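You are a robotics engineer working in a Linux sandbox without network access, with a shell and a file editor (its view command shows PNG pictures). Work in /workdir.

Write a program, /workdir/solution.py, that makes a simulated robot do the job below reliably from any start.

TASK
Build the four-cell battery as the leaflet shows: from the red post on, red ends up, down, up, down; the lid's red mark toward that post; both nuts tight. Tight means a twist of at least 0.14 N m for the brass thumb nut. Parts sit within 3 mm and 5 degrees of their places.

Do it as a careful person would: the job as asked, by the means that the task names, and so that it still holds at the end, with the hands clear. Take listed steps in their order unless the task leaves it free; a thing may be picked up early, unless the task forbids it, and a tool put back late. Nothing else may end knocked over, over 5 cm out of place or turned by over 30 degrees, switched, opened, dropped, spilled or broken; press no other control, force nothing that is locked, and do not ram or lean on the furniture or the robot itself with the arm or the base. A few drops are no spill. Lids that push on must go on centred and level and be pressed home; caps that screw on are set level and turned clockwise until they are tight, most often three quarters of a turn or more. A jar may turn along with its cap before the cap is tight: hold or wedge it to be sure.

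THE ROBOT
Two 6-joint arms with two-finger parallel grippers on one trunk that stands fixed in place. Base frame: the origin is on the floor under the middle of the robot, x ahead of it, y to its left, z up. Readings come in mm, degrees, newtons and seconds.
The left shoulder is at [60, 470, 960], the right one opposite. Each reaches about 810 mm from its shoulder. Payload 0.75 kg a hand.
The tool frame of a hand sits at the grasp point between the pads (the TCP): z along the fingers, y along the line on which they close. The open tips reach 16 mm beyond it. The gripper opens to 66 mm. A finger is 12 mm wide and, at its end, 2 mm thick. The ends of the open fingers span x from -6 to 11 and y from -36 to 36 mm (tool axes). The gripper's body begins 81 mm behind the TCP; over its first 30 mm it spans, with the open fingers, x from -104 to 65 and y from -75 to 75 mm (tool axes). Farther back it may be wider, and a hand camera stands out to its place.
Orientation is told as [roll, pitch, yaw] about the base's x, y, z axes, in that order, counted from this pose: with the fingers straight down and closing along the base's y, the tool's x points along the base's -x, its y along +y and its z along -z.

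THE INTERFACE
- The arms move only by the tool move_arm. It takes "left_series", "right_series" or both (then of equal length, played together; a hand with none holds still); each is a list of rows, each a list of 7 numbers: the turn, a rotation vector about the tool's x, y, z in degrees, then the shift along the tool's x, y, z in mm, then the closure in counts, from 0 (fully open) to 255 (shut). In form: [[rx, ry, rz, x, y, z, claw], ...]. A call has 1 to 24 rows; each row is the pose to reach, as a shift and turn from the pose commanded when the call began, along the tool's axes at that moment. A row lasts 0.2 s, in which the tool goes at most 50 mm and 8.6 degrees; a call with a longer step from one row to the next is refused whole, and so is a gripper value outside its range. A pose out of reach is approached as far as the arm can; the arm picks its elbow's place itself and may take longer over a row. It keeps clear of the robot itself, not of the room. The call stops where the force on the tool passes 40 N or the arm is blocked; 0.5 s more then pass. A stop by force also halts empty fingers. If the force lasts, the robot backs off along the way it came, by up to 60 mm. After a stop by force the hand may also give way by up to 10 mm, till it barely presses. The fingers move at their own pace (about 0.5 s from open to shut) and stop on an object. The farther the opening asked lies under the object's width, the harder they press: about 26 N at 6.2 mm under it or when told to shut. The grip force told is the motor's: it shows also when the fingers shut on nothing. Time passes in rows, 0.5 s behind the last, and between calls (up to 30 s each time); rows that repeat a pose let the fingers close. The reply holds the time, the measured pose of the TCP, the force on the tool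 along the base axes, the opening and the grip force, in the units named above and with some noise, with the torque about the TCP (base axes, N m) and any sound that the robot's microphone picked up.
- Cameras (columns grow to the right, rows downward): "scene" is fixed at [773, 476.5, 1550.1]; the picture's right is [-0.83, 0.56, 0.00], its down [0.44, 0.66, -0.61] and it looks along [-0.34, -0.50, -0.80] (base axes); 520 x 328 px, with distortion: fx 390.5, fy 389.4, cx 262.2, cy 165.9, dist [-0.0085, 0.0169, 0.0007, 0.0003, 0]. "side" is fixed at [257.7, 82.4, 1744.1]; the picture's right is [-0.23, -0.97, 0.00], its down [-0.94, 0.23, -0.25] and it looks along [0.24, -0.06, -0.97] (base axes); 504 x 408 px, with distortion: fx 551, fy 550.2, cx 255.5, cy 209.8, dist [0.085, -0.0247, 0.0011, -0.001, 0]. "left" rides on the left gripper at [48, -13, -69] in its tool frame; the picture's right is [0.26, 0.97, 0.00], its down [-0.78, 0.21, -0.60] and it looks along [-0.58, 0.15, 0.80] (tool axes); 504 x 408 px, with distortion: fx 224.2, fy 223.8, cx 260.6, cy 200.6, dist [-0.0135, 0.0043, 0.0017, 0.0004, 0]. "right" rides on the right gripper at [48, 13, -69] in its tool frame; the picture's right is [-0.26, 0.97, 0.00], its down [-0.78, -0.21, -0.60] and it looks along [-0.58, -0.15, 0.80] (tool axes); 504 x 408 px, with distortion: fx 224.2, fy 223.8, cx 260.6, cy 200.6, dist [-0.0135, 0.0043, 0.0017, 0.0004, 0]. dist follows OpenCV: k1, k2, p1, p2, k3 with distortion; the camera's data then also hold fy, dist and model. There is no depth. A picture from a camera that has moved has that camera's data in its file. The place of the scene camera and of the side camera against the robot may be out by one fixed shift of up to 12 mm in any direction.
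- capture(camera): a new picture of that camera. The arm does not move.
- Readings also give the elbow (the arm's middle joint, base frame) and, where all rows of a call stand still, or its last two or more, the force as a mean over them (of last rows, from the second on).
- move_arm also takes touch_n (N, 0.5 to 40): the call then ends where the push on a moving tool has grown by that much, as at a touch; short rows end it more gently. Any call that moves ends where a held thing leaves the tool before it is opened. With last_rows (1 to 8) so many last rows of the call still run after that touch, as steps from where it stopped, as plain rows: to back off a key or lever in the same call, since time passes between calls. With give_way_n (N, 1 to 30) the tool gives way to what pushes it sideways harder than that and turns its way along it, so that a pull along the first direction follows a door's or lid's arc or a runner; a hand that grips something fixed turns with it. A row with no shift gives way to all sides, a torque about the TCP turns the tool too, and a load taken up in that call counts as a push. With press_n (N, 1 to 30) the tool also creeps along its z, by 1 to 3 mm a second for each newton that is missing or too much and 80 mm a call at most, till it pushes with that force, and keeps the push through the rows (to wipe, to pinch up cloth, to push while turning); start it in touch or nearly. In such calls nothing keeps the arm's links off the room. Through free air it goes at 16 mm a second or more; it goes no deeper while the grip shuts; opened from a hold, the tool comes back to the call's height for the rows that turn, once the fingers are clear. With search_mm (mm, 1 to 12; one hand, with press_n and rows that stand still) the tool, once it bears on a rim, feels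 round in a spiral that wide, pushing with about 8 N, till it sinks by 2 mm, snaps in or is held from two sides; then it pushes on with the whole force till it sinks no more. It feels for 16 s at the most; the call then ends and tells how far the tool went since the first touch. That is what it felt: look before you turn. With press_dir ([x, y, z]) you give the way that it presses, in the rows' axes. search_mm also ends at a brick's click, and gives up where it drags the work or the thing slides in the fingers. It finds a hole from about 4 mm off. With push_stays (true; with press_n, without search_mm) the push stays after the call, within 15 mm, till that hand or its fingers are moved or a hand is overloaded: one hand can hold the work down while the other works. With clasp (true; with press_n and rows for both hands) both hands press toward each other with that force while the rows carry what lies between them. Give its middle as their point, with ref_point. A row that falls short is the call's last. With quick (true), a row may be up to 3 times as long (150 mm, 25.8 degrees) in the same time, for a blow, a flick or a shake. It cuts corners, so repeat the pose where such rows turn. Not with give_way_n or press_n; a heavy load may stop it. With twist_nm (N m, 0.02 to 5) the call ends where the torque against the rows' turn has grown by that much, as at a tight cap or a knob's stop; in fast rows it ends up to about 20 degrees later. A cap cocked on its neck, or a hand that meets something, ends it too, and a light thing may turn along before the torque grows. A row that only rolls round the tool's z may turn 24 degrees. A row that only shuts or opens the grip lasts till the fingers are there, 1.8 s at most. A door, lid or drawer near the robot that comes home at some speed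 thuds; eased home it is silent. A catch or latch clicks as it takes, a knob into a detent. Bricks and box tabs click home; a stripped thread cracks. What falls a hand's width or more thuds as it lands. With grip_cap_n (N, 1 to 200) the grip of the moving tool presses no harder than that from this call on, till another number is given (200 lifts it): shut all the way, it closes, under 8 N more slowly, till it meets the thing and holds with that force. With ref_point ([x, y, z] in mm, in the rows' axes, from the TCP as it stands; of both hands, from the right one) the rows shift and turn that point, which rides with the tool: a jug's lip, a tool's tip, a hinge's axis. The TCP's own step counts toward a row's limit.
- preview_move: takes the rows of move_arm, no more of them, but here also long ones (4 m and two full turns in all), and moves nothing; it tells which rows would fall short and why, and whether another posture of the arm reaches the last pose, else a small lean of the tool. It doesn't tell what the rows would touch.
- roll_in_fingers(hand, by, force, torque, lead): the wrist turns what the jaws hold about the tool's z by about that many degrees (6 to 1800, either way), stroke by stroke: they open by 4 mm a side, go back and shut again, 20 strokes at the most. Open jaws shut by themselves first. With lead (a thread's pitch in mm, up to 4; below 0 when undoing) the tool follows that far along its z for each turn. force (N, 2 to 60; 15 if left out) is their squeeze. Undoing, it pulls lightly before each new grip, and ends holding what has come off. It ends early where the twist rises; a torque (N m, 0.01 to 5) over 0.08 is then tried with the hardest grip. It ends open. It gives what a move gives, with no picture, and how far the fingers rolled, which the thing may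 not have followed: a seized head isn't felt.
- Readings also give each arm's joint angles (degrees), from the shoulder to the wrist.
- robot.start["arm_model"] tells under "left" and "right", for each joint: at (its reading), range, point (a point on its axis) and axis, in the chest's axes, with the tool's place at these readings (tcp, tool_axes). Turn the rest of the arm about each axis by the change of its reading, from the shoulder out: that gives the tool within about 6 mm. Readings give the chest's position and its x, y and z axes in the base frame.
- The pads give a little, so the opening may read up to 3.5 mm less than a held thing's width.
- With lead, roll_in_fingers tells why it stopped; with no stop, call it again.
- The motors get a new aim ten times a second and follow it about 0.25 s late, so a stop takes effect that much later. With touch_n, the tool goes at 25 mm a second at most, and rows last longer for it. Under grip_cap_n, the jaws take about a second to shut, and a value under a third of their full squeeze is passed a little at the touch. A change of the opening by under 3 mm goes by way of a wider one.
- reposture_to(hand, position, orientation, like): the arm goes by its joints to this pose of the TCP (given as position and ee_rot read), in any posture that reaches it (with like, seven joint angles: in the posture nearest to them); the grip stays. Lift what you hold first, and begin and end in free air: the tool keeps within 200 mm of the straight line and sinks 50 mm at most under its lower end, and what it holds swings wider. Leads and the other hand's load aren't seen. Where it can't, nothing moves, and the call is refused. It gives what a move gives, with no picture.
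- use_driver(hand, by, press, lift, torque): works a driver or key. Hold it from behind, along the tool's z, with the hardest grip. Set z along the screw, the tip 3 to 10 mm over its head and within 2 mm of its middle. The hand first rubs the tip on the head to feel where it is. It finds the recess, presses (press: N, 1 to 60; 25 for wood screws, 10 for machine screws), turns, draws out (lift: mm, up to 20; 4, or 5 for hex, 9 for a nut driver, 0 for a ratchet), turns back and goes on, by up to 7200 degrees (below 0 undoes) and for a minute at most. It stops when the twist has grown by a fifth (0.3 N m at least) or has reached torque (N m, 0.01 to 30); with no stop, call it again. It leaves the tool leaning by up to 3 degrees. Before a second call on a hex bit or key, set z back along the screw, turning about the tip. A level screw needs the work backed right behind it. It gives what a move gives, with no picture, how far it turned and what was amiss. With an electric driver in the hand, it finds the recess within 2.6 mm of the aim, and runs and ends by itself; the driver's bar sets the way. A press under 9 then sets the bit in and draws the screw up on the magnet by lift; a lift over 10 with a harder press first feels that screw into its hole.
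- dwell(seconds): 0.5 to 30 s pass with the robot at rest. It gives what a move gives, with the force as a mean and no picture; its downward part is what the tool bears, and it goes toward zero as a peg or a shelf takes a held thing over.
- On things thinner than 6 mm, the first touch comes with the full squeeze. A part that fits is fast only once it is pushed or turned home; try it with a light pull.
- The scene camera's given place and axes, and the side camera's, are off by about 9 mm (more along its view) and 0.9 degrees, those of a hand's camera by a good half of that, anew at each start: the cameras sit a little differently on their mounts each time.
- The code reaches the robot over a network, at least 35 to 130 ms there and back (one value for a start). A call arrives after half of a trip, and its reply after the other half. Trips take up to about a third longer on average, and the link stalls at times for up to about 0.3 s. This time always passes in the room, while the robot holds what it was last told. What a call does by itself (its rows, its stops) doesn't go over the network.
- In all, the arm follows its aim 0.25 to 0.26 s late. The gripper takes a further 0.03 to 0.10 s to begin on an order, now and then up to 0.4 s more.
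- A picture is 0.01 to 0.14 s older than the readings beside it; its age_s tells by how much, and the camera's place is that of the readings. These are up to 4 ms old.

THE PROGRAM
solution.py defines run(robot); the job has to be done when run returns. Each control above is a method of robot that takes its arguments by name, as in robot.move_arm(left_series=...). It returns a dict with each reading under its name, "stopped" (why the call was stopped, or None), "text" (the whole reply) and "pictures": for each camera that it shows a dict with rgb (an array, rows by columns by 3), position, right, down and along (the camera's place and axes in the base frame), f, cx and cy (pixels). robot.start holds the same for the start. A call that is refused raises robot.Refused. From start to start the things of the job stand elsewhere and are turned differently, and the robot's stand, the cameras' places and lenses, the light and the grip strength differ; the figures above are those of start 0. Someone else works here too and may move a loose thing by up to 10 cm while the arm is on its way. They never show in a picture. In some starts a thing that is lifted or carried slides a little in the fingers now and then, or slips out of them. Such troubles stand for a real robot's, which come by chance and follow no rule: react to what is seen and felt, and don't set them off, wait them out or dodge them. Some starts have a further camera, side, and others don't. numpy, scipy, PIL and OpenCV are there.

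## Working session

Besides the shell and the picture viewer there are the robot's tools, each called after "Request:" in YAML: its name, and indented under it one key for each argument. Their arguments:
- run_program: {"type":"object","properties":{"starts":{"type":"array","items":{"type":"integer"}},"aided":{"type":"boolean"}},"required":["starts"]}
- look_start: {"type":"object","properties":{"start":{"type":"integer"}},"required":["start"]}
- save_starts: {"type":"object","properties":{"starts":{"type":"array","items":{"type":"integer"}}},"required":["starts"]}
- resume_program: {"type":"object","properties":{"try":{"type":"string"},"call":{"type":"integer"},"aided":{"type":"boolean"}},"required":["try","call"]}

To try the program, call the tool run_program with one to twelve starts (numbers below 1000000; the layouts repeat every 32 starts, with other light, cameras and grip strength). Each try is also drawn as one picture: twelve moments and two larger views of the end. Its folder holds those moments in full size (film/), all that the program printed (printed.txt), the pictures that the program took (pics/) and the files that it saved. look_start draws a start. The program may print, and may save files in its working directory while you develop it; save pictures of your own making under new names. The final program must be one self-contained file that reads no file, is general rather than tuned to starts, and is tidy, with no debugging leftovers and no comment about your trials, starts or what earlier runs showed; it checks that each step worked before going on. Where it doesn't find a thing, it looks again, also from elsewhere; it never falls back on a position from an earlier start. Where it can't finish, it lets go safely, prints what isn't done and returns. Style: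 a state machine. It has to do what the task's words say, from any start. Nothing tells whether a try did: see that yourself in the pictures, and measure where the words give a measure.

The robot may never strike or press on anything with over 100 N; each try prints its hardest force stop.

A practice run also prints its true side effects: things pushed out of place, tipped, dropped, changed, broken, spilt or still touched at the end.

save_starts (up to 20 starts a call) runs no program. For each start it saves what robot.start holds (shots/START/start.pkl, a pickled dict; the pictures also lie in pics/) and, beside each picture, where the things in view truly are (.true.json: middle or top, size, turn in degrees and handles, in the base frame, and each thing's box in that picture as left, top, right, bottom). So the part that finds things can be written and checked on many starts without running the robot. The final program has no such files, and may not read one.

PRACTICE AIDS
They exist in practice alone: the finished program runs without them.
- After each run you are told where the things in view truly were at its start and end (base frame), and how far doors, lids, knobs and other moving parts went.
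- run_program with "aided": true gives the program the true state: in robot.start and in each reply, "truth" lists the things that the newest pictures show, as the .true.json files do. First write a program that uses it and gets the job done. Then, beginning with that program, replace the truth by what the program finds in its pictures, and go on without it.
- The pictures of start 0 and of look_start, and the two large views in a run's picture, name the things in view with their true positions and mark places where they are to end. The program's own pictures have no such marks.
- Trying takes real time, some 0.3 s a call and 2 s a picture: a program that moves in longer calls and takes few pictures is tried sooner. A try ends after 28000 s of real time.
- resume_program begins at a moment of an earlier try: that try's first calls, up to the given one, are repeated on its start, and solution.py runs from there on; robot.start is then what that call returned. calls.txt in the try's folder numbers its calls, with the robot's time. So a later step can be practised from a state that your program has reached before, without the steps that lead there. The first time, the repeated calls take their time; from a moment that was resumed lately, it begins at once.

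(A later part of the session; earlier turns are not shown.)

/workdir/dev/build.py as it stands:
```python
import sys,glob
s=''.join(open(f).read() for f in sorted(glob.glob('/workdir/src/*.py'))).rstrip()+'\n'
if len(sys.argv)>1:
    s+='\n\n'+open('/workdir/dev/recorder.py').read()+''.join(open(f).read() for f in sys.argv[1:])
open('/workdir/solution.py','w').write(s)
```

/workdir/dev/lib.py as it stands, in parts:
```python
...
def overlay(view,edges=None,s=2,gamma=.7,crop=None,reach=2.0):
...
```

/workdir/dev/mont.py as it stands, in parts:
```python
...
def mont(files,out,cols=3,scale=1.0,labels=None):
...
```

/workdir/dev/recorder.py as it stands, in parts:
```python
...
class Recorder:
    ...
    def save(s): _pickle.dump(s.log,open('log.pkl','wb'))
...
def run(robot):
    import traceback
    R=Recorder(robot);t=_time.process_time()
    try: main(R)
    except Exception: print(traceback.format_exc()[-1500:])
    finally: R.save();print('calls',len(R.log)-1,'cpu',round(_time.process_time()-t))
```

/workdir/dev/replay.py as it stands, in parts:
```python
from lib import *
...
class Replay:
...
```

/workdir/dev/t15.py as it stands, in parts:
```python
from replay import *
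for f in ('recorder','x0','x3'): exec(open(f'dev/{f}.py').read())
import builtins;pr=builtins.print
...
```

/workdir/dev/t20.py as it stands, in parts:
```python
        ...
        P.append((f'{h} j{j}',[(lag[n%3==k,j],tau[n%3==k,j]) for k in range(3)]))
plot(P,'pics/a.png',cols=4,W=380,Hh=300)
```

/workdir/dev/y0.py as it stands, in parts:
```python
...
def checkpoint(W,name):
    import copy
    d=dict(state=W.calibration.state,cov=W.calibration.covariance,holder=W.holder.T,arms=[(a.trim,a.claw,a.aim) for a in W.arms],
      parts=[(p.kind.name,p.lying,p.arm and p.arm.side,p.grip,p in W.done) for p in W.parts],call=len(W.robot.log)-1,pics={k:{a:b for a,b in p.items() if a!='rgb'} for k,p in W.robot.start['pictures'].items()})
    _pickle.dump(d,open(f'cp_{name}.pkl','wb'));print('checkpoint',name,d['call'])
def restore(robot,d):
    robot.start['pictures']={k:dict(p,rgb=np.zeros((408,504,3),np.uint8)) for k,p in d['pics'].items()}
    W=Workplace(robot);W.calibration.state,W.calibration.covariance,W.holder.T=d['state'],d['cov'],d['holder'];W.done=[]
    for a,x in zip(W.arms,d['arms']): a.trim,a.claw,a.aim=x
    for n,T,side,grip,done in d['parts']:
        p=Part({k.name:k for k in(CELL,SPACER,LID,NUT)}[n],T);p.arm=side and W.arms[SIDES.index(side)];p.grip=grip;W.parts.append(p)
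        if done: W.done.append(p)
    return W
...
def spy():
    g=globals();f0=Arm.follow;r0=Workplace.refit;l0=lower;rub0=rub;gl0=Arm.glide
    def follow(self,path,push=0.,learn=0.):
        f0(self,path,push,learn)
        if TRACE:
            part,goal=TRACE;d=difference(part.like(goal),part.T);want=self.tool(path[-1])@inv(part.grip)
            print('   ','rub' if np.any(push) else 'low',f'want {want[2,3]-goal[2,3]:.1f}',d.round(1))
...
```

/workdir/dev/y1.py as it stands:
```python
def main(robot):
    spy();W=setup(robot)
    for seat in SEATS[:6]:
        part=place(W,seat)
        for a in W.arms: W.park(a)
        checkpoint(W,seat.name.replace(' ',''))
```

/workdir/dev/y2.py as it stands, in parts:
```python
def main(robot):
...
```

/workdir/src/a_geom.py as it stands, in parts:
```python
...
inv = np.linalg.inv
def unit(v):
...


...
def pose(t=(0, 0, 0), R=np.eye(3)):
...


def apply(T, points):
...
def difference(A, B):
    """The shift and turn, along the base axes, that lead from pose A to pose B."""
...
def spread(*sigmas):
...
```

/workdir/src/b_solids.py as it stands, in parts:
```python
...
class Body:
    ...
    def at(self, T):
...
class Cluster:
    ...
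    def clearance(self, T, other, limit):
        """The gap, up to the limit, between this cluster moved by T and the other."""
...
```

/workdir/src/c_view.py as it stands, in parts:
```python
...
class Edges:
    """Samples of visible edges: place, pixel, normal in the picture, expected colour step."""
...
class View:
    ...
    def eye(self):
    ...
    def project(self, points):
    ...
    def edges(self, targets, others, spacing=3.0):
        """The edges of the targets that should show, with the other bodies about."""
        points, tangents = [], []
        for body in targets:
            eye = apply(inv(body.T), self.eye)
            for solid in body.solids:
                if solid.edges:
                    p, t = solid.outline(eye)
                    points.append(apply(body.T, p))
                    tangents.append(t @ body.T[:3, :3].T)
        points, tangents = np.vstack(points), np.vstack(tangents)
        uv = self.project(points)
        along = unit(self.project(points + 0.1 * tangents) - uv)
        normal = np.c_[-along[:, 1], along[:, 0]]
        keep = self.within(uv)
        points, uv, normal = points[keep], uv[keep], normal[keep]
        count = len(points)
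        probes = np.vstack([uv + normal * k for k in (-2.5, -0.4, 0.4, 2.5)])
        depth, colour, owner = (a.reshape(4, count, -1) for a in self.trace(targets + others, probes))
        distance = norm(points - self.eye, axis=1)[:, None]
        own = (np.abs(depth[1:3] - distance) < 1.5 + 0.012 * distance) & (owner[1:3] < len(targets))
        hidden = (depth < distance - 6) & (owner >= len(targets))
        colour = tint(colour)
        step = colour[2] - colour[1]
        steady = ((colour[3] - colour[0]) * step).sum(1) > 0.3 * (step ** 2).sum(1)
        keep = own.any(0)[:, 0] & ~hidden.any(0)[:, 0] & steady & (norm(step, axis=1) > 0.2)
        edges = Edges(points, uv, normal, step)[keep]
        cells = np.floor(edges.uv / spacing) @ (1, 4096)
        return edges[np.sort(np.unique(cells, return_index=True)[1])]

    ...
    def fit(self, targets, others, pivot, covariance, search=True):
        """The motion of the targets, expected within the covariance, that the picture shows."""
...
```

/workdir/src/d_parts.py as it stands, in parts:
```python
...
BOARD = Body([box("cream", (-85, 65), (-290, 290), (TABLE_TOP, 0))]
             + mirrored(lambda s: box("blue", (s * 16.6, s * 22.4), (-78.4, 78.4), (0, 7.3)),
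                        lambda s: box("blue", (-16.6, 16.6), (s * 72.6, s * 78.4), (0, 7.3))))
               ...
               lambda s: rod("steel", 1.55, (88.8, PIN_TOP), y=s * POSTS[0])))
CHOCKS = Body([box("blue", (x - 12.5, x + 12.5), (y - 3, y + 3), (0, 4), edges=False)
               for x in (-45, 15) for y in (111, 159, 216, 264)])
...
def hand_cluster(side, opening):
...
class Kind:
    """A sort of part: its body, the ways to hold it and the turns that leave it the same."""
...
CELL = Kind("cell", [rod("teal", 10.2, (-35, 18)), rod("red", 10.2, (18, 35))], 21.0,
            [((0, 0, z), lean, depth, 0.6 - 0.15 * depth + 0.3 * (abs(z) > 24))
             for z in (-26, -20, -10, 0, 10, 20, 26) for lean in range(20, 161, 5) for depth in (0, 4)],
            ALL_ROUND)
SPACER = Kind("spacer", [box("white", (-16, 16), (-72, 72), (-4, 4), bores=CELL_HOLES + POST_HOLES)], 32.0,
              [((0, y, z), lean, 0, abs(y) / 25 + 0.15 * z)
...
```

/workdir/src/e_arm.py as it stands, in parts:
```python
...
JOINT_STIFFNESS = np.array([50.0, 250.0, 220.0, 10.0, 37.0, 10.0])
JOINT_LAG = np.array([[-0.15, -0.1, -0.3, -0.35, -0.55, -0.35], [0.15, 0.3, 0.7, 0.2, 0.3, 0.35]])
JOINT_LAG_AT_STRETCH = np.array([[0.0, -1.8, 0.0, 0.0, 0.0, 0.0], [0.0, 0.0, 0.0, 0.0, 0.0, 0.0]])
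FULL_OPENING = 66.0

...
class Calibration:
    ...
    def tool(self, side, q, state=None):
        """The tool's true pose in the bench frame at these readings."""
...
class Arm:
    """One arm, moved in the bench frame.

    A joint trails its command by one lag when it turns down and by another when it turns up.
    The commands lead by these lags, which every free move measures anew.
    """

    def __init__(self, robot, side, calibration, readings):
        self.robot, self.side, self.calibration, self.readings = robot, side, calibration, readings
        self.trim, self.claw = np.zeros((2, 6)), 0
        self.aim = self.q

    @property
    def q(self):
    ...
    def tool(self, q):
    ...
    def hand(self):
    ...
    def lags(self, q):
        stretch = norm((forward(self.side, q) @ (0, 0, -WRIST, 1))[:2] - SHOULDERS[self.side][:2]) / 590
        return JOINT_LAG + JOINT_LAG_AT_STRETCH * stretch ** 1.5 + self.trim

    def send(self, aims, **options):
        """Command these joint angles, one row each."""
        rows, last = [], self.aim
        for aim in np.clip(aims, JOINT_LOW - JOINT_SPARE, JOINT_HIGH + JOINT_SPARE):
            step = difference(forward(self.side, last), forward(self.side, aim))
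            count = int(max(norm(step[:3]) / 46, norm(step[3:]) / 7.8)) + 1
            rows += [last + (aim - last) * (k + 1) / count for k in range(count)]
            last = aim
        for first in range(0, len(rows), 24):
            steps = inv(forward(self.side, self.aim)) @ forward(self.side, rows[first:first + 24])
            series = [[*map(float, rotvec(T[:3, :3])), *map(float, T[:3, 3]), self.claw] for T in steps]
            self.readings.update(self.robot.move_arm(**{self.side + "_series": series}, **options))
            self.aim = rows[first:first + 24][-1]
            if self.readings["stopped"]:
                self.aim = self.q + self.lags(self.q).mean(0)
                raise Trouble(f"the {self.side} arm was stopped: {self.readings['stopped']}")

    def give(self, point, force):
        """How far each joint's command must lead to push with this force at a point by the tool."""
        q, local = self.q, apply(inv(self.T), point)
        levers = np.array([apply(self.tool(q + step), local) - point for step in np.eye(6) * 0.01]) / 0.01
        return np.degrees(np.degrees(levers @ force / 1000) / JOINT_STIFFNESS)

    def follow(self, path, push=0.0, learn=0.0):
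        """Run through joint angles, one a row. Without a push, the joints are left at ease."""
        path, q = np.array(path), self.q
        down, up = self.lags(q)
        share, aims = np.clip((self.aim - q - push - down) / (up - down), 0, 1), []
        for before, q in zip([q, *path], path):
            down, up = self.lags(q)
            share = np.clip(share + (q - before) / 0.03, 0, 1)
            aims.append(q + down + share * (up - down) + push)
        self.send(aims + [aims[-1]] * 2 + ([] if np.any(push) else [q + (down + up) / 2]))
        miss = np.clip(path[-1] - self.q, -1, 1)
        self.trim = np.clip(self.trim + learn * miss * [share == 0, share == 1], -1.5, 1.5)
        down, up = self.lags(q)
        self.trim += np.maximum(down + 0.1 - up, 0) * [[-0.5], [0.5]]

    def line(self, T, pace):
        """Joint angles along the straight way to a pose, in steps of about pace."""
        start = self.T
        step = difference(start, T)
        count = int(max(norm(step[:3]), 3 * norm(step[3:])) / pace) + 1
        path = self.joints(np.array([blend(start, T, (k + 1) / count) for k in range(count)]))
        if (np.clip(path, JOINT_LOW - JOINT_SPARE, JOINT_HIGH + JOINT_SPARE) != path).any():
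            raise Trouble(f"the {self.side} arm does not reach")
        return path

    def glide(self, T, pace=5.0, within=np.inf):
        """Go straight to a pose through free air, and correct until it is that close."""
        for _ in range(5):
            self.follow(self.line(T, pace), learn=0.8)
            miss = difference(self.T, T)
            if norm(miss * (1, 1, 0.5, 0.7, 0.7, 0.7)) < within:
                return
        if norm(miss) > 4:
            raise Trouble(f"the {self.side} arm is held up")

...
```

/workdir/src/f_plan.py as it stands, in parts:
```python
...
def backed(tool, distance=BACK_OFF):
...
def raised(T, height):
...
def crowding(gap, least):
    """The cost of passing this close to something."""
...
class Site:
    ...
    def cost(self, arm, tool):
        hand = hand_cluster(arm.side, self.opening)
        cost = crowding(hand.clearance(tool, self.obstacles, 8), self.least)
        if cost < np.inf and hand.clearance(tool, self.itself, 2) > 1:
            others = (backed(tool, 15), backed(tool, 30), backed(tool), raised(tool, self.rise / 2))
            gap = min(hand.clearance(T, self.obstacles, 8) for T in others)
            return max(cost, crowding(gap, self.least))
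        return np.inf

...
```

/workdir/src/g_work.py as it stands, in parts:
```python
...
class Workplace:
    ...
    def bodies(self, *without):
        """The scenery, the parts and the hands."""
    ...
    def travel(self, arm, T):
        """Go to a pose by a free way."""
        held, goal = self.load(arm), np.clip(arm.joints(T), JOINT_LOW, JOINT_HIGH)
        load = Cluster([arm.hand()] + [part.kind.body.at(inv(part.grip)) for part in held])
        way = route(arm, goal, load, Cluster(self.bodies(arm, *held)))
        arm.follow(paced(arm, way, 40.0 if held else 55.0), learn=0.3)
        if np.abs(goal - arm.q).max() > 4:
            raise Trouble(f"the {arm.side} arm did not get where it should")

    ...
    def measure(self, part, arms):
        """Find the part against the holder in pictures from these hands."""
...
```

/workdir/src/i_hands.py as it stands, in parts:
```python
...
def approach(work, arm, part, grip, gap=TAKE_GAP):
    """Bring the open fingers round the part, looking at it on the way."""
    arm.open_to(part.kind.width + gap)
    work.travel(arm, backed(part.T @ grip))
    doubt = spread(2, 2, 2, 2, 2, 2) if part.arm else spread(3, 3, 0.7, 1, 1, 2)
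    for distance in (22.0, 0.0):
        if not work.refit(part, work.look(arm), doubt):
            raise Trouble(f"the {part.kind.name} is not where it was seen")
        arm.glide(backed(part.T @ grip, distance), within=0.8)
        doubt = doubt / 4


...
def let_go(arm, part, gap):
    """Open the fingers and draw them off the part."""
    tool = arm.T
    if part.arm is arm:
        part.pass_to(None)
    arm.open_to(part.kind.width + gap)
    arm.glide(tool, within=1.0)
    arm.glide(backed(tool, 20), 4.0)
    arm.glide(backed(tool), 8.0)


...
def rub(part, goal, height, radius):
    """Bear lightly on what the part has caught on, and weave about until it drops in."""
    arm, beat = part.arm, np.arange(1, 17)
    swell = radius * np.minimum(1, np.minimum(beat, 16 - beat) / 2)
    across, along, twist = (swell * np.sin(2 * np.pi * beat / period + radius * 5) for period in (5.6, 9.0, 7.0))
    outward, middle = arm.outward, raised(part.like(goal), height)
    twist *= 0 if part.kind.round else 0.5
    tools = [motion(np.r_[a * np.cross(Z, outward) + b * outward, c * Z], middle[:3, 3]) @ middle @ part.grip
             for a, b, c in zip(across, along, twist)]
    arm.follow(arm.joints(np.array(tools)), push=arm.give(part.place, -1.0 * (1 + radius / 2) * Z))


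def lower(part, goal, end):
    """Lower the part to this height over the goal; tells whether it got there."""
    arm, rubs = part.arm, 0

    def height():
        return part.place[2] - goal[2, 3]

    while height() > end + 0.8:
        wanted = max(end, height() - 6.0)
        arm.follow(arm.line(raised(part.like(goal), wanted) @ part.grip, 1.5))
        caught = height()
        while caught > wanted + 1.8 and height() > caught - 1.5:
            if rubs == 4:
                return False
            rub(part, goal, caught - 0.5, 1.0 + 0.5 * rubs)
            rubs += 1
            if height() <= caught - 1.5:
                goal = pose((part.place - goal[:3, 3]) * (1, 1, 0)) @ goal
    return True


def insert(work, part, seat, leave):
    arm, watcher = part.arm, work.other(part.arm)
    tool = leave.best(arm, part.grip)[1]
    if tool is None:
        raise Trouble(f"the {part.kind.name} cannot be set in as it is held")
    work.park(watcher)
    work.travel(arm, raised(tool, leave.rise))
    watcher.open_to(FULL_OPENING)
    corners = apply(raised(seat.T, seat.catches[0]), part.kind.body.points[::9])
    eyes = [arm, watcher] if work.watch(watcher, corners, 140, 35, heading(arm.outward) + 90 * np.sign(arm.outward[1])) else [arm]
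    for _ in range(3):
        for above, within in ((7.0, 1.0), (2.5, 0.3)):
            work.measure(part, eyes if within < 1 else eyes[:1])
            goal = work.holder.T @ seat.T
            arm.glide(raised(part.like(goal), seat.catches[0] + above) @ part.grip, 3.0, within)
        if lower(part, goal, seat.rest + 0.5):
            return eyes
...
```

```bash
cd /workdir && python3 - <<'E'
s=open('src/e_arm.py').read()
s=s.replace('''JOINT_LAG = np.array([[-0.15, -0.1, -0.3, -0.35, -0.55, -0.35], [0.15, 0.3, 0.7, 0.2, 0.3, 0.35]])
JOINT_LAG_AT_STRETCH = np.array([[0.0, -1.8, 0.0, 0.0, 0.0, 0.0], [0.0, 0.0, 0.0, 0.0, 0.0, 0.0]])
''','''JOINT_LAG = np.array([[-0.17, -0.2, -0.35, -0.35, -0.45, -0.2], [0.17, 0.25, 0.5, 0.1, 0.0, 0.25]])
SHOULDER_LAG_AT_STRETCH = -1.6
JOINT_LAG_DOUBT = np.array([0.04, 0.2, 0.25, 0.15, 0.2, 0.15])
''')
s=s.replace('''    The commands lead by these lags, which every free move measures anew.
''','''    The commands lead by these lags, which a Kalman filter follows through the free moves.
''')
s=s.replace('''        self.trim, self.claw = np.zeros((2, 6)), 0
        self.aim = self.q
''','''        self.trim, self.trim_covariance = np.zeros((2, 6)), spread(*JOINT_LAG_DOUBT, *JOINT_LAG_DOUBT)
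        self.aim, self.claw = self.q, 0
''')
s=s.replace('''        return JOINT_LAG + JOINT_LAG_AT_STRETCH * stretch ** 1.5 + self.trim
''','''        down, up = JOINT_LAG + self.trim
        down[1] += SHOULDER_LAG_AT_STRETCH * stretch ** 1.5
        overlap = np.maximum(down + 0.1 - up, 0) / 2
        return down - overlap, up + overlap

    def levers(self, point):
        """How each joint, for a degree, shifts and turns a point that rides with the tool."""
        q, T = self.q, self.T
        return np.array([difference(pose(point), self.tool(q + step) @ inv(T) @ pose(point))
                         for step in np.eye(6) * 0.01]).T / 0.01

    def learn_lags(self, miss, share, travelled):
        drift = np.kron([[1.0, 0.8], [0.8, 1.0]], spread(*JOINT_LAG_DOUBT))
        self.trim_covariance += drift * min(0.01 + travelled / 40, 1.0)
        driven = (share == 0) | (share == 1)
        H = np.hstack([np.diag(share == 0), np.diag(share == 1)]).astype(float)[driven]
        spreading = inv(self.levers(self.T[:3, 3]))[driven]
        scatter = spreading @ spread(0.45, 0.45, 0.45, 0.12, 0.12, 0.12) @ spreading.T + 0.04 ** 2 * H @ H.T
        gain = self.trim_covariance @ H.T @ inv(H @ self.trim_covariance @ H.T + scatter)
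        self.trim = np.clip(self.trim + (gain @ np.clip(miss, -1.2, 1.2)[driven]).reshape(2, 6), -1.5, 1.5)
        self.trim_covariance -= gain @ H @ self.trim_covariance
''')
a=s.index('    def give(');b=s.index('    def line(')
s=s[:a]+'''    def give(self, point, force):
        """How far each joint's command must lead to push with this force at a point by the tool."""
        return np.degrees(np.degrees(force @ self.levers(point)[:3] / 1000) / JOINT_STIFFNESS)

    def follow(self, path, free=True, push=0.0):
        """Run through joint angles, one a row; after a free move the shoulder is eased, lest it creep."""
        start = q = self.q
        down, up = self.lags(q)
        share, aims = np.clip((self.aim - q - push - down) / (up - down), 0, 1), []
        for before, q in zip([start, *path], path):
            down, up = self.lags(q)
            share = np.clip(share + (q - before) / 0.04, 0, 1)
            aims.append(q + down + share * (up - down) + push)
        eased = np.where(np.arange(6) == 1, q + (down + up) / 2, aims[-1])
        self.send(aims + ([aims[-1]] * 2 + [eased] if free else [aims[-1]]))
        if free:
            self.learn_lags(q - self.q, share, np.abs(q - start).max())

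'''+s[b:]
s=s.replace("self.follow(self.line(T, pace), learn=0.8)","self.follow(self.line(T, pace))")
s=s.replace("self.lags(self.q).mean(0)","np.mean(self.lags(self.q), axis=0)")
open('src/e_arm.py','w').write(s)
s=open('src/g_work.py').read()
s=s.replace("55.0), learn=0.3)","55.0))")
open('src/g_work.py','w').write(s)
s=open('src/i_hands.py').read()
s=s.replace("np.array(tools)), push=","np.array(tools)), free=False, push=").replace("@ part.grip, 1.5))","@ part.grip, 1.5), free=False)")
s=s.replace("within=0.8)","within=1.2)").replace("arm.glide(tool, within=1.0)","arm.glide(tool, within=1.5)").replace("((7.0, 1.0), (2.5, 0.3))","((7.0, 1.5), (3.0, 0.9))")
open('src/i_hands.py','w').write(s)
s=open('src/f_plan.py').read()
s=s.replace('''        cost = crowding(hand.clearance(tool, self.obstacles, 8), self.least)
        if cost < np.inf and hand.clearance(tool, self.itself, 2) > 1:
            others = (backed(tool, 15), backed(tool, 30), backed(tool), raised(tool, self.rise / 2))
            gap = min(hand.clearance(T, self.obstacles, 8) for T in others)
''','''        cost = crowding(hand.clearance(tool, self.obstacles, 8), self.least)
        if cost < np.inf and hand.clearance(tool, self.itself, 2) > 1:
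            others = (backed(tool, 15), backed(tool, 30), backed(tool), raised(tool, self.rise / 2))
            gap = min([hand.clearance(T, self.obstacles, 8) for T in others]
                      + [hand_cluster(arm.side, self.kind.width).clearance(tool, self.obstacles, 8)])
''')
open('src/f_plan.py','w').write(s)
s=open('src/d_parts.py').read()
s=s.replace("(x - 12.5, x + 12.5), (y - 3, y + 3), (0, 4)","(x - 13, x + 13), (y - 3, y + 3), (0, 4.5)")
open('src/d_parts.py','w').write(s)
s=open('dev/y0.py').read()
s=s.replace("def follow(self,path,push=0.,learn=0.):\n        f0(self,path,push,learn)","def follow(self,path,free=True,push=0.):\n        f0(self,path,free,push)")
s=s.replace("arms=[(a.trim,a.claw,a.aim)","arms=[(a.trim,a.trim_covariance,a.claw,a.aim)").replace("a.trim,a.claw,a.aim=x","a.trim,a.trim_covariance,a.claw,a.aim=x")
open('dev/y0.py','w').write(s)
s=open('dev/recorder.py').read()
s=s.replace("    R=Recorder(robot);t=_time.process_time()\n","    import sys\n    R=Recorder(robot);t=_time.process_time();out=sys.stdout;sys.stdout=open('out.txt','w',buffering=1)\n")
s=s.replace("except Exception: print(traceback.format_exc()[-1500:])","except Exception: print(traceback.format_exc()[-900:]);print(traceback.format_exc()[-200:],file=out)")
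s=s.replace("finally: R.save();","finally: sys.stdout=out;R.save();")
open('dev/recorder.py','w').write(s)
E
python3 dev/build.py dev/y0.py dev/y1.py
```

```text
(no output)
```

Request:
run_program:
  starts: [1]
  aided: true

```text
start 1: the program ran to its end; ended at 104 s after 45 calls; force stops 0; side effects: lp cell3 is still touched; picture: runs/015_start1/film.png
truly, at the start (base frame, mm): teal cell middle [440.0, 150.0, 769.0], turned 0.0 degrees; teal cell middle [440.0, 45.0, 769.0], turned 0.0 degrees; teal cell middle [500.0, 150.0, 769.0], turned 0.0 degrees; teal cell middle [500.0, 45.0, 769.0], turned 0.0 degrees; white spacer middle [440.0, -275.0, 763.0], turned -90.0 degrees; grey contact lid middle [510.0, -275.0, 774.0], turned -90.0 degrees; brass thumb nut middle [423.0, -101.0, 766.0], turned 73.0 degrees; brass thumb nut middle [374.0, -28.0, 757.0], turned 163.0 degrees; roll stick middle [495.0, 302.0, 816.0], turned to -0.0 degrees (shut -25.0, open 25.0); cell holder middle [485.0, -90.0, 807.0], turned -90.0 degrees; transmitter power button middle [495.0, 350.0, 792.0], slid to -0.0 (shut 0.0, open 2.0); cream pack board middle [475.0, -90.0, 758.0], turned -90.0 degrees; radio transmitter middle [518.0, 350.0, 771.0], turned -90.0 degrees; throttle stick middle [483.0, 398.0, 813.0], turned to -25.0 degrees (shut -25.0, open 25.0); arming switch middle [550.0, 418.0, 806.0], turned to -25.0 degrees (shut -25.0, open 25.0); cell leaflet middle [655.0, -60.0, 883.0], turned -90.0 degrees
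truly, at the end (base frame, mm): teal cell middle [440.0, 150.0, 769.0], turned 0.0 degrees; teal cell middle [440.0, 45.0, 769.0], turned 0.0 degrees; teal cell middle [500.0, 150.0, 769.0], turned 0.0 degrees; teal cell middle [435.0, 41.0, 839.0], turned -97.0 degrees; white spacer middle [440.0, -275.0, 763.0], turned -90.0 degrees; grey contact lid middle [510.0, -275.0, 774.0], turned -90.0 degrees; brass thumb nut middle [423.0, -101.0, 766.0], turned 73.0 degrees; brass thumb nut middle [374.0, -28.0, 757.0], turned 163.0 degrees; cell holder middle [485.0, -90.0, 807.0], turned -90.0 degrees; cream pack board middle [475.0, -90.0, 758.0], turned -90.0 degrees; cell leaflet middle [655.0, -60.0, 883.0], turned -90.0 degrees; roll stick middle [495.0, 302.0, 816.0], turned to -0.0 degrees (shut -25.0, open 25.0); throttle stick middle [483.0, 398.0, 813.0], turned to -25.0 degrees (shut -25.0, open 25.0); transmitter power button middle [495.0, 350.0, 792.0], slid to -0.0 (shut 0.0, open 2.0); radio transmitter middle [518.0, 350.0, 771.0], turned -90.0 degrees; arming switch middle [550.0, 418.0, 806.0], turned to -25.0 degrees (shut -25.0, open 25.0)
truly, parts that move: roll stick turns from -25 (shut) to 25 (open) degrees: -0 at the start, -0 to -0 on the way, -0 at the end; transmitter power button slides from 0 (shut) to 2 (open) mm: -0 at the start, -0 to -0 on the way, -0 at the end; throttle stick turns from -25 (shut) to 25 (open) degrees: -25 at the start, -25 to -25 on the way, -25 at the end; arming switch turns from -25 (shut) to 25 (open) degrees: -25 at the start, -25 to -25 on the way, -25 at the end; tare button slides from 0 (shut) to 2 (open) mm: -0 at the start, -0 to -0 on the way, -0 at the end; motor bell turns from 0 (shut) to 360 (open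) degrees: 0 at the start, 0 to 0 on the way, 0 at the end
owner = (a.reshape(4, count, -1) for a in self.trace(targets + others, probes))
                            ~~~~~~~~~^^^^^^^^^^^^^^
ValueError: cannot reshape array of size 0 into shape (4,0,newaxis)

calls 45 cpu 19
```

```bash
cd /workdir; cat runs/015_start1/out.txt
```

```text
== cell 1 left 20@90 call 20
  fit22 0.79/84 [-0.4  0.3  0.3 -0.6 -0.   0.2]
  fit24 0.79/77 [ 0.   0.2  0.  -0.1 -0.  -0.2]
  fit29 0.68/62 [ 0.3 -0.2  0.6 -0.  -0.  -0.4]
 handover
  fit31 0.79/71 [ 0.6  1.2  0.4  1.5 -0.6  1.3]
  fit34 1.00/33 [-0.8 -1.2  0.3  0.2 -0.2  0.1]
  fit36 0.94/32 [ 0.1 -0.1 -0.1  0.1 -0.   0.1]
^^
  File "solution.py", line 1233, in hand_over
    work.measure(part, [taker])
    ~~~~~~~~~~~~^^^^^^^^^^^^^^^
  File "solution.py", line 1152, in measure
    self.refit_holder(view)
    ~~~~~~~~~~~~~~~~~^^^^^^
  File "solution.py", line 1143, in refit_holder
    fit = view.fit([self.holder], self.bodies(self.holder), np.zeros(3), play, search=False)
  File "solution.py", line 458, in fit
    edges = self.edges([body.at(move @ body.T) for body in targets], others)
  File "solution.py", line 385, in edges
    depth, colour, owner = (a.reshape(4, count, -1) for a in self.trace(targets + others, probes))
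    ^^^^^^^^^^^^^^^^^^^^
  File "solution.py", line 385, in <genexpr>
    depth, colour, owner = (a.reshape(4, count, -1) for a in self.trace(targets + others, probes))
                            ~~~~~~~~~^^^^^^^^^^^^^^
ValueError: cannot reshape array of size 0 into shape (4,0,newaxis)
```

```bash
cd /workdir && python3 - <<'E'
s=open('src/c_view.py').read()
s=s.replace('''        count = len(points)
        probes''','''        count = len(points)
        if not count:
            return Edges(points, uv, normal, points)
        probes''')
open('src/c_view.py','w').write(s)
E
grep -n "if not count" -A2 src/c_view.py; python3 dev/build.py dev/y0.py dev/y1.py; ls runs
```

```text
131:        if not count:
132-            return Edges(points, uv, normal, points)
133-        probes = np.vstack([uv + normal * k for k in (-2.5, -0.4, 0.4, 2.5)])
003_start1
004_start4
004_start7
005_start7
006_start1
006_start24
007_start7
008_start1
009_start1
010_start1
010_start7
011_start19
012_start1
013_start1
014_start1
015_start1
```

Request:
run_program:
  starts: [1]
  aided: true

```text
start 1: the program ran to its end; ended at 126 s after 54 calls; force stops 0; side effects: lp cell3 is still touched; picture: runs/016_start1/film.png
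truly, at the start (base frame, mm): teal cell middle [440.0, 150.0, 769.0], turned 0.0 degrees; teal cell middle [440.0, 45.0, 769.0], turned 0.0 degrees; teal cell middle [500.0, 150.0, 769.0], turned 0.0 degrees; teal cell middle [500.0, 45.0, 769.0], turned 0.0 degrees; white spacer middle [440.0, -275.0, 763.0], turned -90.0 degrees; grey contact lid middle [510.0, -275.0, 774.0], turned -90.0 degrees; brass thumb nut middle [423.0, -101.0, 766.0], turned 73.0 degrees; brass thumb nut middle [374.0, -28.0, 757.0], turned 163.0 degrees; roll stick middle [495.0, 302.0, 816.0], turned to -0.0 degrees (shut -25.0, open 25.0); cell holder middle [485.0, -90.0, 807.0], turned -90.0 degrees; transmitter power button middle [495.0, 350.0, 792.0], slid to -0.0 (shut 0.0, open 2.0); cream pack board middle [475.0, -90.0, 758.0], turned -90.0 degrees; radio transmitter middle [518.0, 350.0, 771.0], turned -90.0 degrees; throttle stick middle [483.0, 398.0, 813.0], turned to -25.0 degrees (shut -25.0, open 25.0); arming switch middle [550.0, 418.0, 806.0], turned to -25.0 degrees (shut -25.0, open 25.0); cell leaflet middle [655.0, -60.0, 883.0], turned -90.0 degrees
truly, at the end (base frame, mm): teal cell middle [440.0, 150.0, 769.0], turned 0.0 degrees; teal cell middle [440.0, 45.0, 769.0], turned 0.0 degrees; teal cell middle [500.0, 150.0, 769.0], turned 0.0 degrees; teal cell middle [485.0, -53.0, 822.0], turned 37.0 degrees; white spacer middle [440.0, -275.0, 763.0], turned -90.0 degrees; grey contact lid middle [510.0, -275.0, 774.0], turned -90.0 degrees; brass thumb nut middle [423.0, -101.0, 766.0], turned 73.0 degrees; brass thumb nut middle [374.0, -28.0, 757.0], turned 163.0 degrees; cell holder middle [485.0, -90.0, 807.0], turned -90.0 degrees; cream pack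 board middle [475.0, -90.0, 758.0], turned -90.0 degrees; cell leaflet middle [655.0, -60.0, 883.0], turned -90.0 degrees; roll stick middle [495.0, 302.0, 816.0], turned to -0.0 degrees (shut -25.0, open 25.0); motor bell middle [786.0, -280.0, 925.0], turned to 0.0 degrees (shut 0.0, open 360.0); red propeller nut middle [786.0, -280.0, 947.0], turned -90.0 degrees; long-nose pliers middle [795.0, -305.0, 759.0], turned -85.0 degrees; transmitter power button middle [495.0, 350.0, 792.0], slid to -0.0 (shut 0.0, open 2.0)
truly, parts that move: roll stick turns from -25 (shut) to 25 (open) degrees: -0 at the start, -0 to -0 on the way, -0 at the end; transmitter power button slides from 0 (shut) to 2 (open) mm: -0 at the start, -0 to -0 on the way, -0 at the end; throttle stick turns from -25 (shut) to 25 (open) degrees: -25 at the start, -25 to -25 on the way, -25 at the end; arming switch turns from -25 (shut) to 25 (open) degrees: -25 at the start, -25 to -25 on the way, -25 at the end; tare button slides from 0 (shut) to 2 (open) mm: -0 at the start, -0 to -0 on the way, -0 at the end; motor bell turns from 0 (shut) to 360 (open) degrees: 0 at the start, 0 to 0 on the way, 0 at the end
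^^^^^^^^^^^^^^^^^^^^^^^^^^^^^^^
  File "solution.py", line 1159, in measure
    raise Trouble(f"the {part.kind.name} is not where it should be")
<run_path>.Trouble: the cell is not where it should be

calls 54 cpu 19
```

```bash
cd /workdir; cat $(ls -d runs/*_start1 | tail -1)/out.txt
```

```text
== cell 1 left 20@90 call 20
  fit22 0.79/84 [-0.4  0.3  0.3 -0.6 -0.   0.1]
  fit24 0.77/75 [ 0.1  0.2  0.  -0.1 -0.  -0.1]
  fit28 0.65/57 [ 0.9 -0.7  2.4 -0.   0.   0.2]
 handover
  fit30 0.78/66 [ 0.7  0.9  0.5  1.4 -0.9  0.8]
  fit33 1.00/31 [-1.  -1.1  0.3  0.3 -0.3 -0. ]
  fit35 0.92/36 [-0.1 -0.4  0.1  0.1 -0.   0.1]
  fit47 0.72/26 [ 0.2 -0.5 -0.4 -0.2 -0.  -0.4]
  fit54 0.35/17 [0. 0. 0. 0. 0. 0.]
Traceback (most recent call last):
  File "solution.py", line 1321, in run
    try: main(R)
         ~~~~^^^
  File "solution.py", line 1386, in main
    part=place(W,seat)
  File "solution.py", line 1380, in place
    eyes=insert(W,part,seat,leave);let_go(arm,part,LEAVE_GAP);part.T=part.like(W.holder.T@seat.T)
  File "solution.py", line 1283, in insert
    work.measure(part, eyes if within < 1 else eyes[:1])
    ~~~~~~~~~~~~^^^^^^^^^^^^^^^^^^^^^^^^^^^^^^^^^^^^^^^^
  File "solution.py", line 1159, in measure
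    raise Trouble(f"the {part.kind.name} is not where it should be")
<run_path>.Trouble: the cell is not where it should be
```

```bash
cd /workdir && cat > dev/see.py <<'E'
"""see.py RUN 'scripts' n1 n2 ...: replay a run and draw the part fits at these calls"""
from replay import *
import builtins;pr=builtins.print
for f in ['recorder']+sys.argv[2].split(): exec(open(f'dev/{f}.py').read())
spy=lambda:None;checkpoint=lambda *a:None
want=list(map(int,sys.argv[3:]));old=Workplace.refit;ims=[];labels=[]
def refit(self,part,view,cov,least=.45):
    b0=part.body;f=view.fit([b0],self.bodies(part),part.place,cov);r=old(self,part,view,cov,least)
    if R.n in want:
        b=b0.at(f.move@b0.T);O=self.bodies(part);M=[self.holder,BOARD]
        ims.append(overlay(view,[view.edges([b],O),view.edges(M,self.bodies(*M))],s=2,crop=(view.project(b.place),330,260)));labels.append(f'{R.n} {f.share:.2f}')
    return r
Workplace.refit=refit
R=Replay(sys.argv[1]);R.log=R.log[:max(want)+1];print=lambda *a,**k:None
try: main(R)
except (End,Trouble): pass
mont(ims,'pics/a.png',2,1,labels)
E
python3 dev/see.py 016 'y0 y1' 28 33 47 54
```

```text
(no output)
```

View /workdir/pics/a.png

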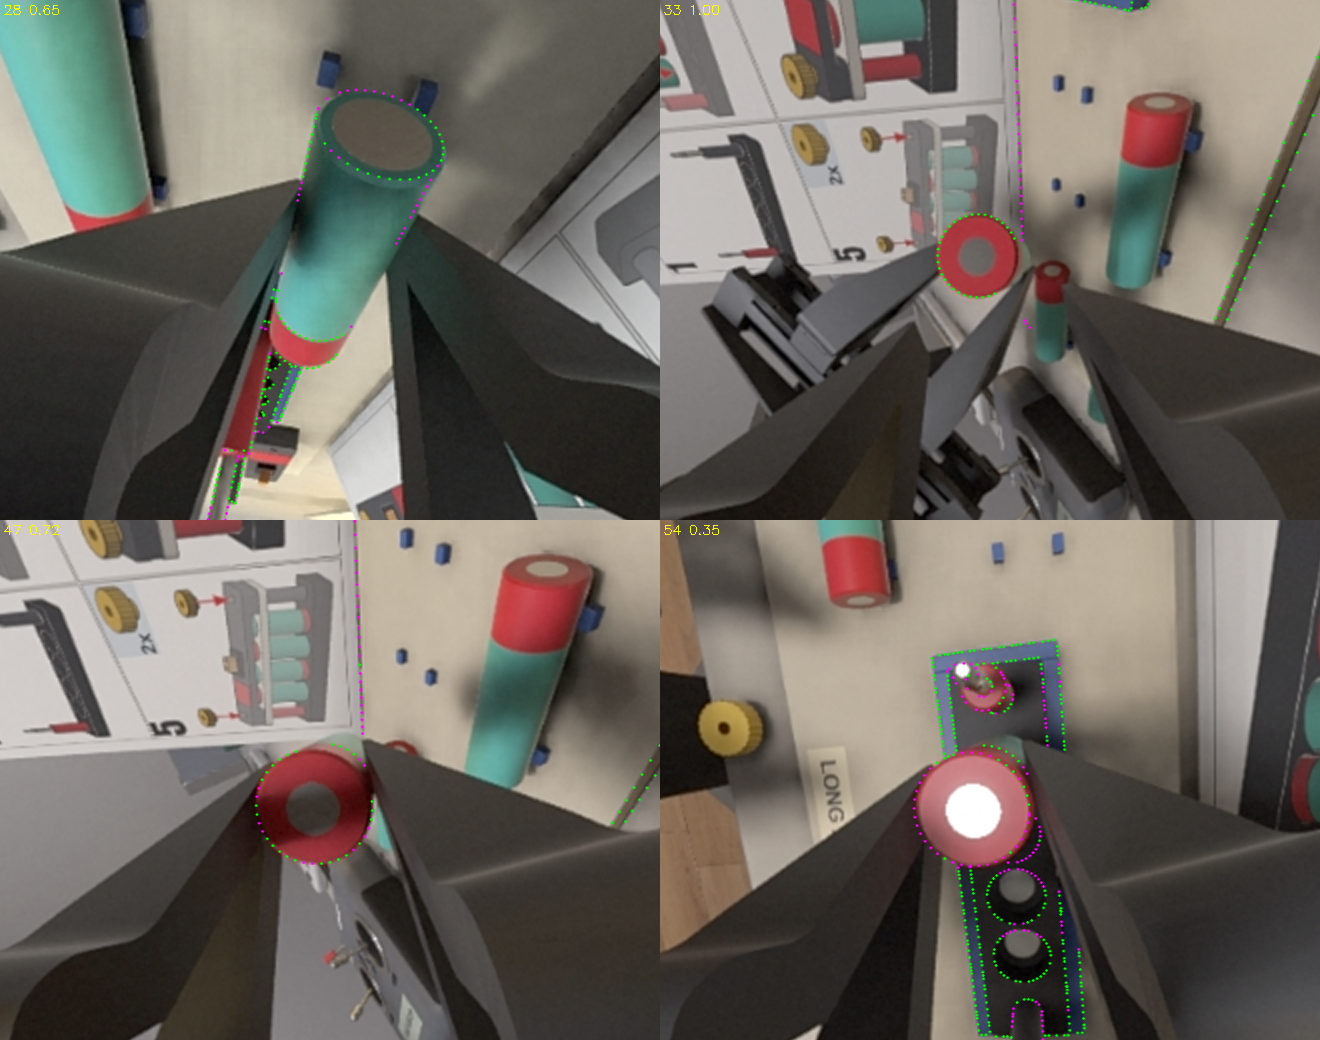

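```bash
cd /workdir && python3 - <<'E'
s=open('src/d_parts.py').read()
s=s.replace('''SPACER = Kind(''','''CELL.flaws += [1.5 * (abs(unit(apply(grip, (48, 0, -69)))[2]) > 0.93) for grip in CELL.grips]
SPACER = Kind(''')
open('src/d_parts.py','w').write(s)
s=open('src/i_hands.py').read()
s=s.replace("work.measure(part, eyes if within < 1 else eyes[:1])","work.measure(part, eyes)")
open('src/i_hands.py','w').write(s)
E
python3 dev/build.py dev/y0.py dev/y1.py
```

```text
(no output)
```

Request:
run_program:
  starts: [1]
  aided: true

```text
start 1: the program ran to its end; ended at 928 s after 746 calls; force stops 0; side effects: lp cell1 is still touched; lp cell3 is still touched; picture: runs/017_start1/film.png
truly, at the start (base frame, mm): teal cell middle [440.0, 150.0, 769.0], turned 0.0 degrees; teal cell middle [440.0, 45.0, 769.0], turned 0.0 degrees; teal cell middle [500.0, 150.0, 769.0], turned 0.0 degrees; teal cell middle [500.0, 45.0, 769.0], turned 0.0 degrees; white spacer middle [440.0, -275.0, 763.0], turned -90.0 degrees; grey contact lid middle [510.0, -275.0, 774.0], turned -90.0 degrees; brass thumb nut middle [423.0, -101.0, 766.0], turned 73.0 degrees; brass thumb nut middle [374.0, -28.0, 757.0], turned 163.0 degrees; roll stick middle [495.0, 302.0, 816.0], turned to -0.0 degrees (shut -25.0, open 25.0); cell holder middle [485.0, -90.0, 807.0], turned -90.0 degrees; transmitter power button middle [495.0, 350.0, 792.0], slid to -0.0 (shut 0.0, open 2.0); cream pack board middle [475.0, -90.0, 758.0], turned -90.0 degrees; radio transmitter middle [518.0, 350.0, 771.0], turned -90.0 degrees; throttle stick middle [483.0, 398.0, 813.0], turned to -25.0 degrees (shut -25.0, open 25.0); arming switch middle [550.0, 418.0, 806.0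], turned to -25.0 degrees (shut -25.0, open 25.0); cell leaflet middle [655.0, -60.0, 883.0], turned -90.0 degrees
truly, at the end (base frame, mm): teal cell middle [441.0, 150.0, 769.0], turned 0.0 degrees; teal cell middle [486.0, -77.0, 811.0], turned -96.0 degrees; teal cell middle [501.0, 150.0, 769.0], turned 0.0 degrees; teal cell middle [487.0, -53.0, 799.0], turned 22.0 degrees; white spacer middle [440.0, -275.0, 763.0], turned -90.0 degrees; grey contact lid middle [510.0, -275.0, 774.0], turned -90.0 degrees; brass thumb nut middle [438.0, -172.0, 766.0], turned 62.0 degrees; brass thumb nut middle [374.0, -28.0, 757.0], turned 163.0 degrees; cell holder middle [486.0, -90.0, 807.0], turned -90.0 degrees; cream pack board middle [475.0, -90.0, 758.0], turned -90.0 degrees; cell leaflet middle [655.0, -60.0, 883.0], turned -90.0 degrees; roll stick middle [495.0, 302.0, 816.0], turned to -0.0 degrees (shut -25.0, open 25.0); motor bell middle [786.0, -280.0, 925.0], turned to 0.0 degrees (shut 0.0, open 360.0); red propeller nut middle [786.0, -280.0, 947.0], turned -90.0 degrees; long-nose pliers middle [795.0, -305.0, 759.0], turned -85.0 degrees; pliers handle middle [812.0, -289.0, 759.0], turned to 0.0 degrees (shut 0.0, open 35.0)
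truly, parts that move: roll stick turns from -25 (shut) to 25 (open) degrees: -0 at the start, -0 to -0 on the way, -0 at the end; transmitter power button slides from 0 (shut) to 2 (open) mm: -0 at the start, -0 to -0 on the way, -0 at the end; throttle stick turns from -25 (shut) to 25 (open) degrees: -25 at the start, -25 to -25 on the way, -25 at the end; arming switch turns from -25 (shut) to 25 (open) degrees: -25 at the start, -25 to -25 on the way, -25 at the end; tare button slides from 0 (shut) to 2 (open) mm: -0 at the start, -0 to -0 on the way, -0 at the end; motor bell turns from 0 (shut) to 360 (open) degrees: 0 at the start, 0 to 0 on the way, 0 at the end; pliers handle turns from 0 (shut) to 35 (open) degrees: 0 at the start, 0 to 0 on the way, 0 at the end
o(arm,part,LEAVE_GAP);part.T=part.like(W.holder.T@seat.T)
  File "solution.py", line 1290, in insert
    raise Trouble(f"the {seat.name} does not go in")
<run_path>.Trouble: the cell 2 does not go in

calls 746 cpu 43
```

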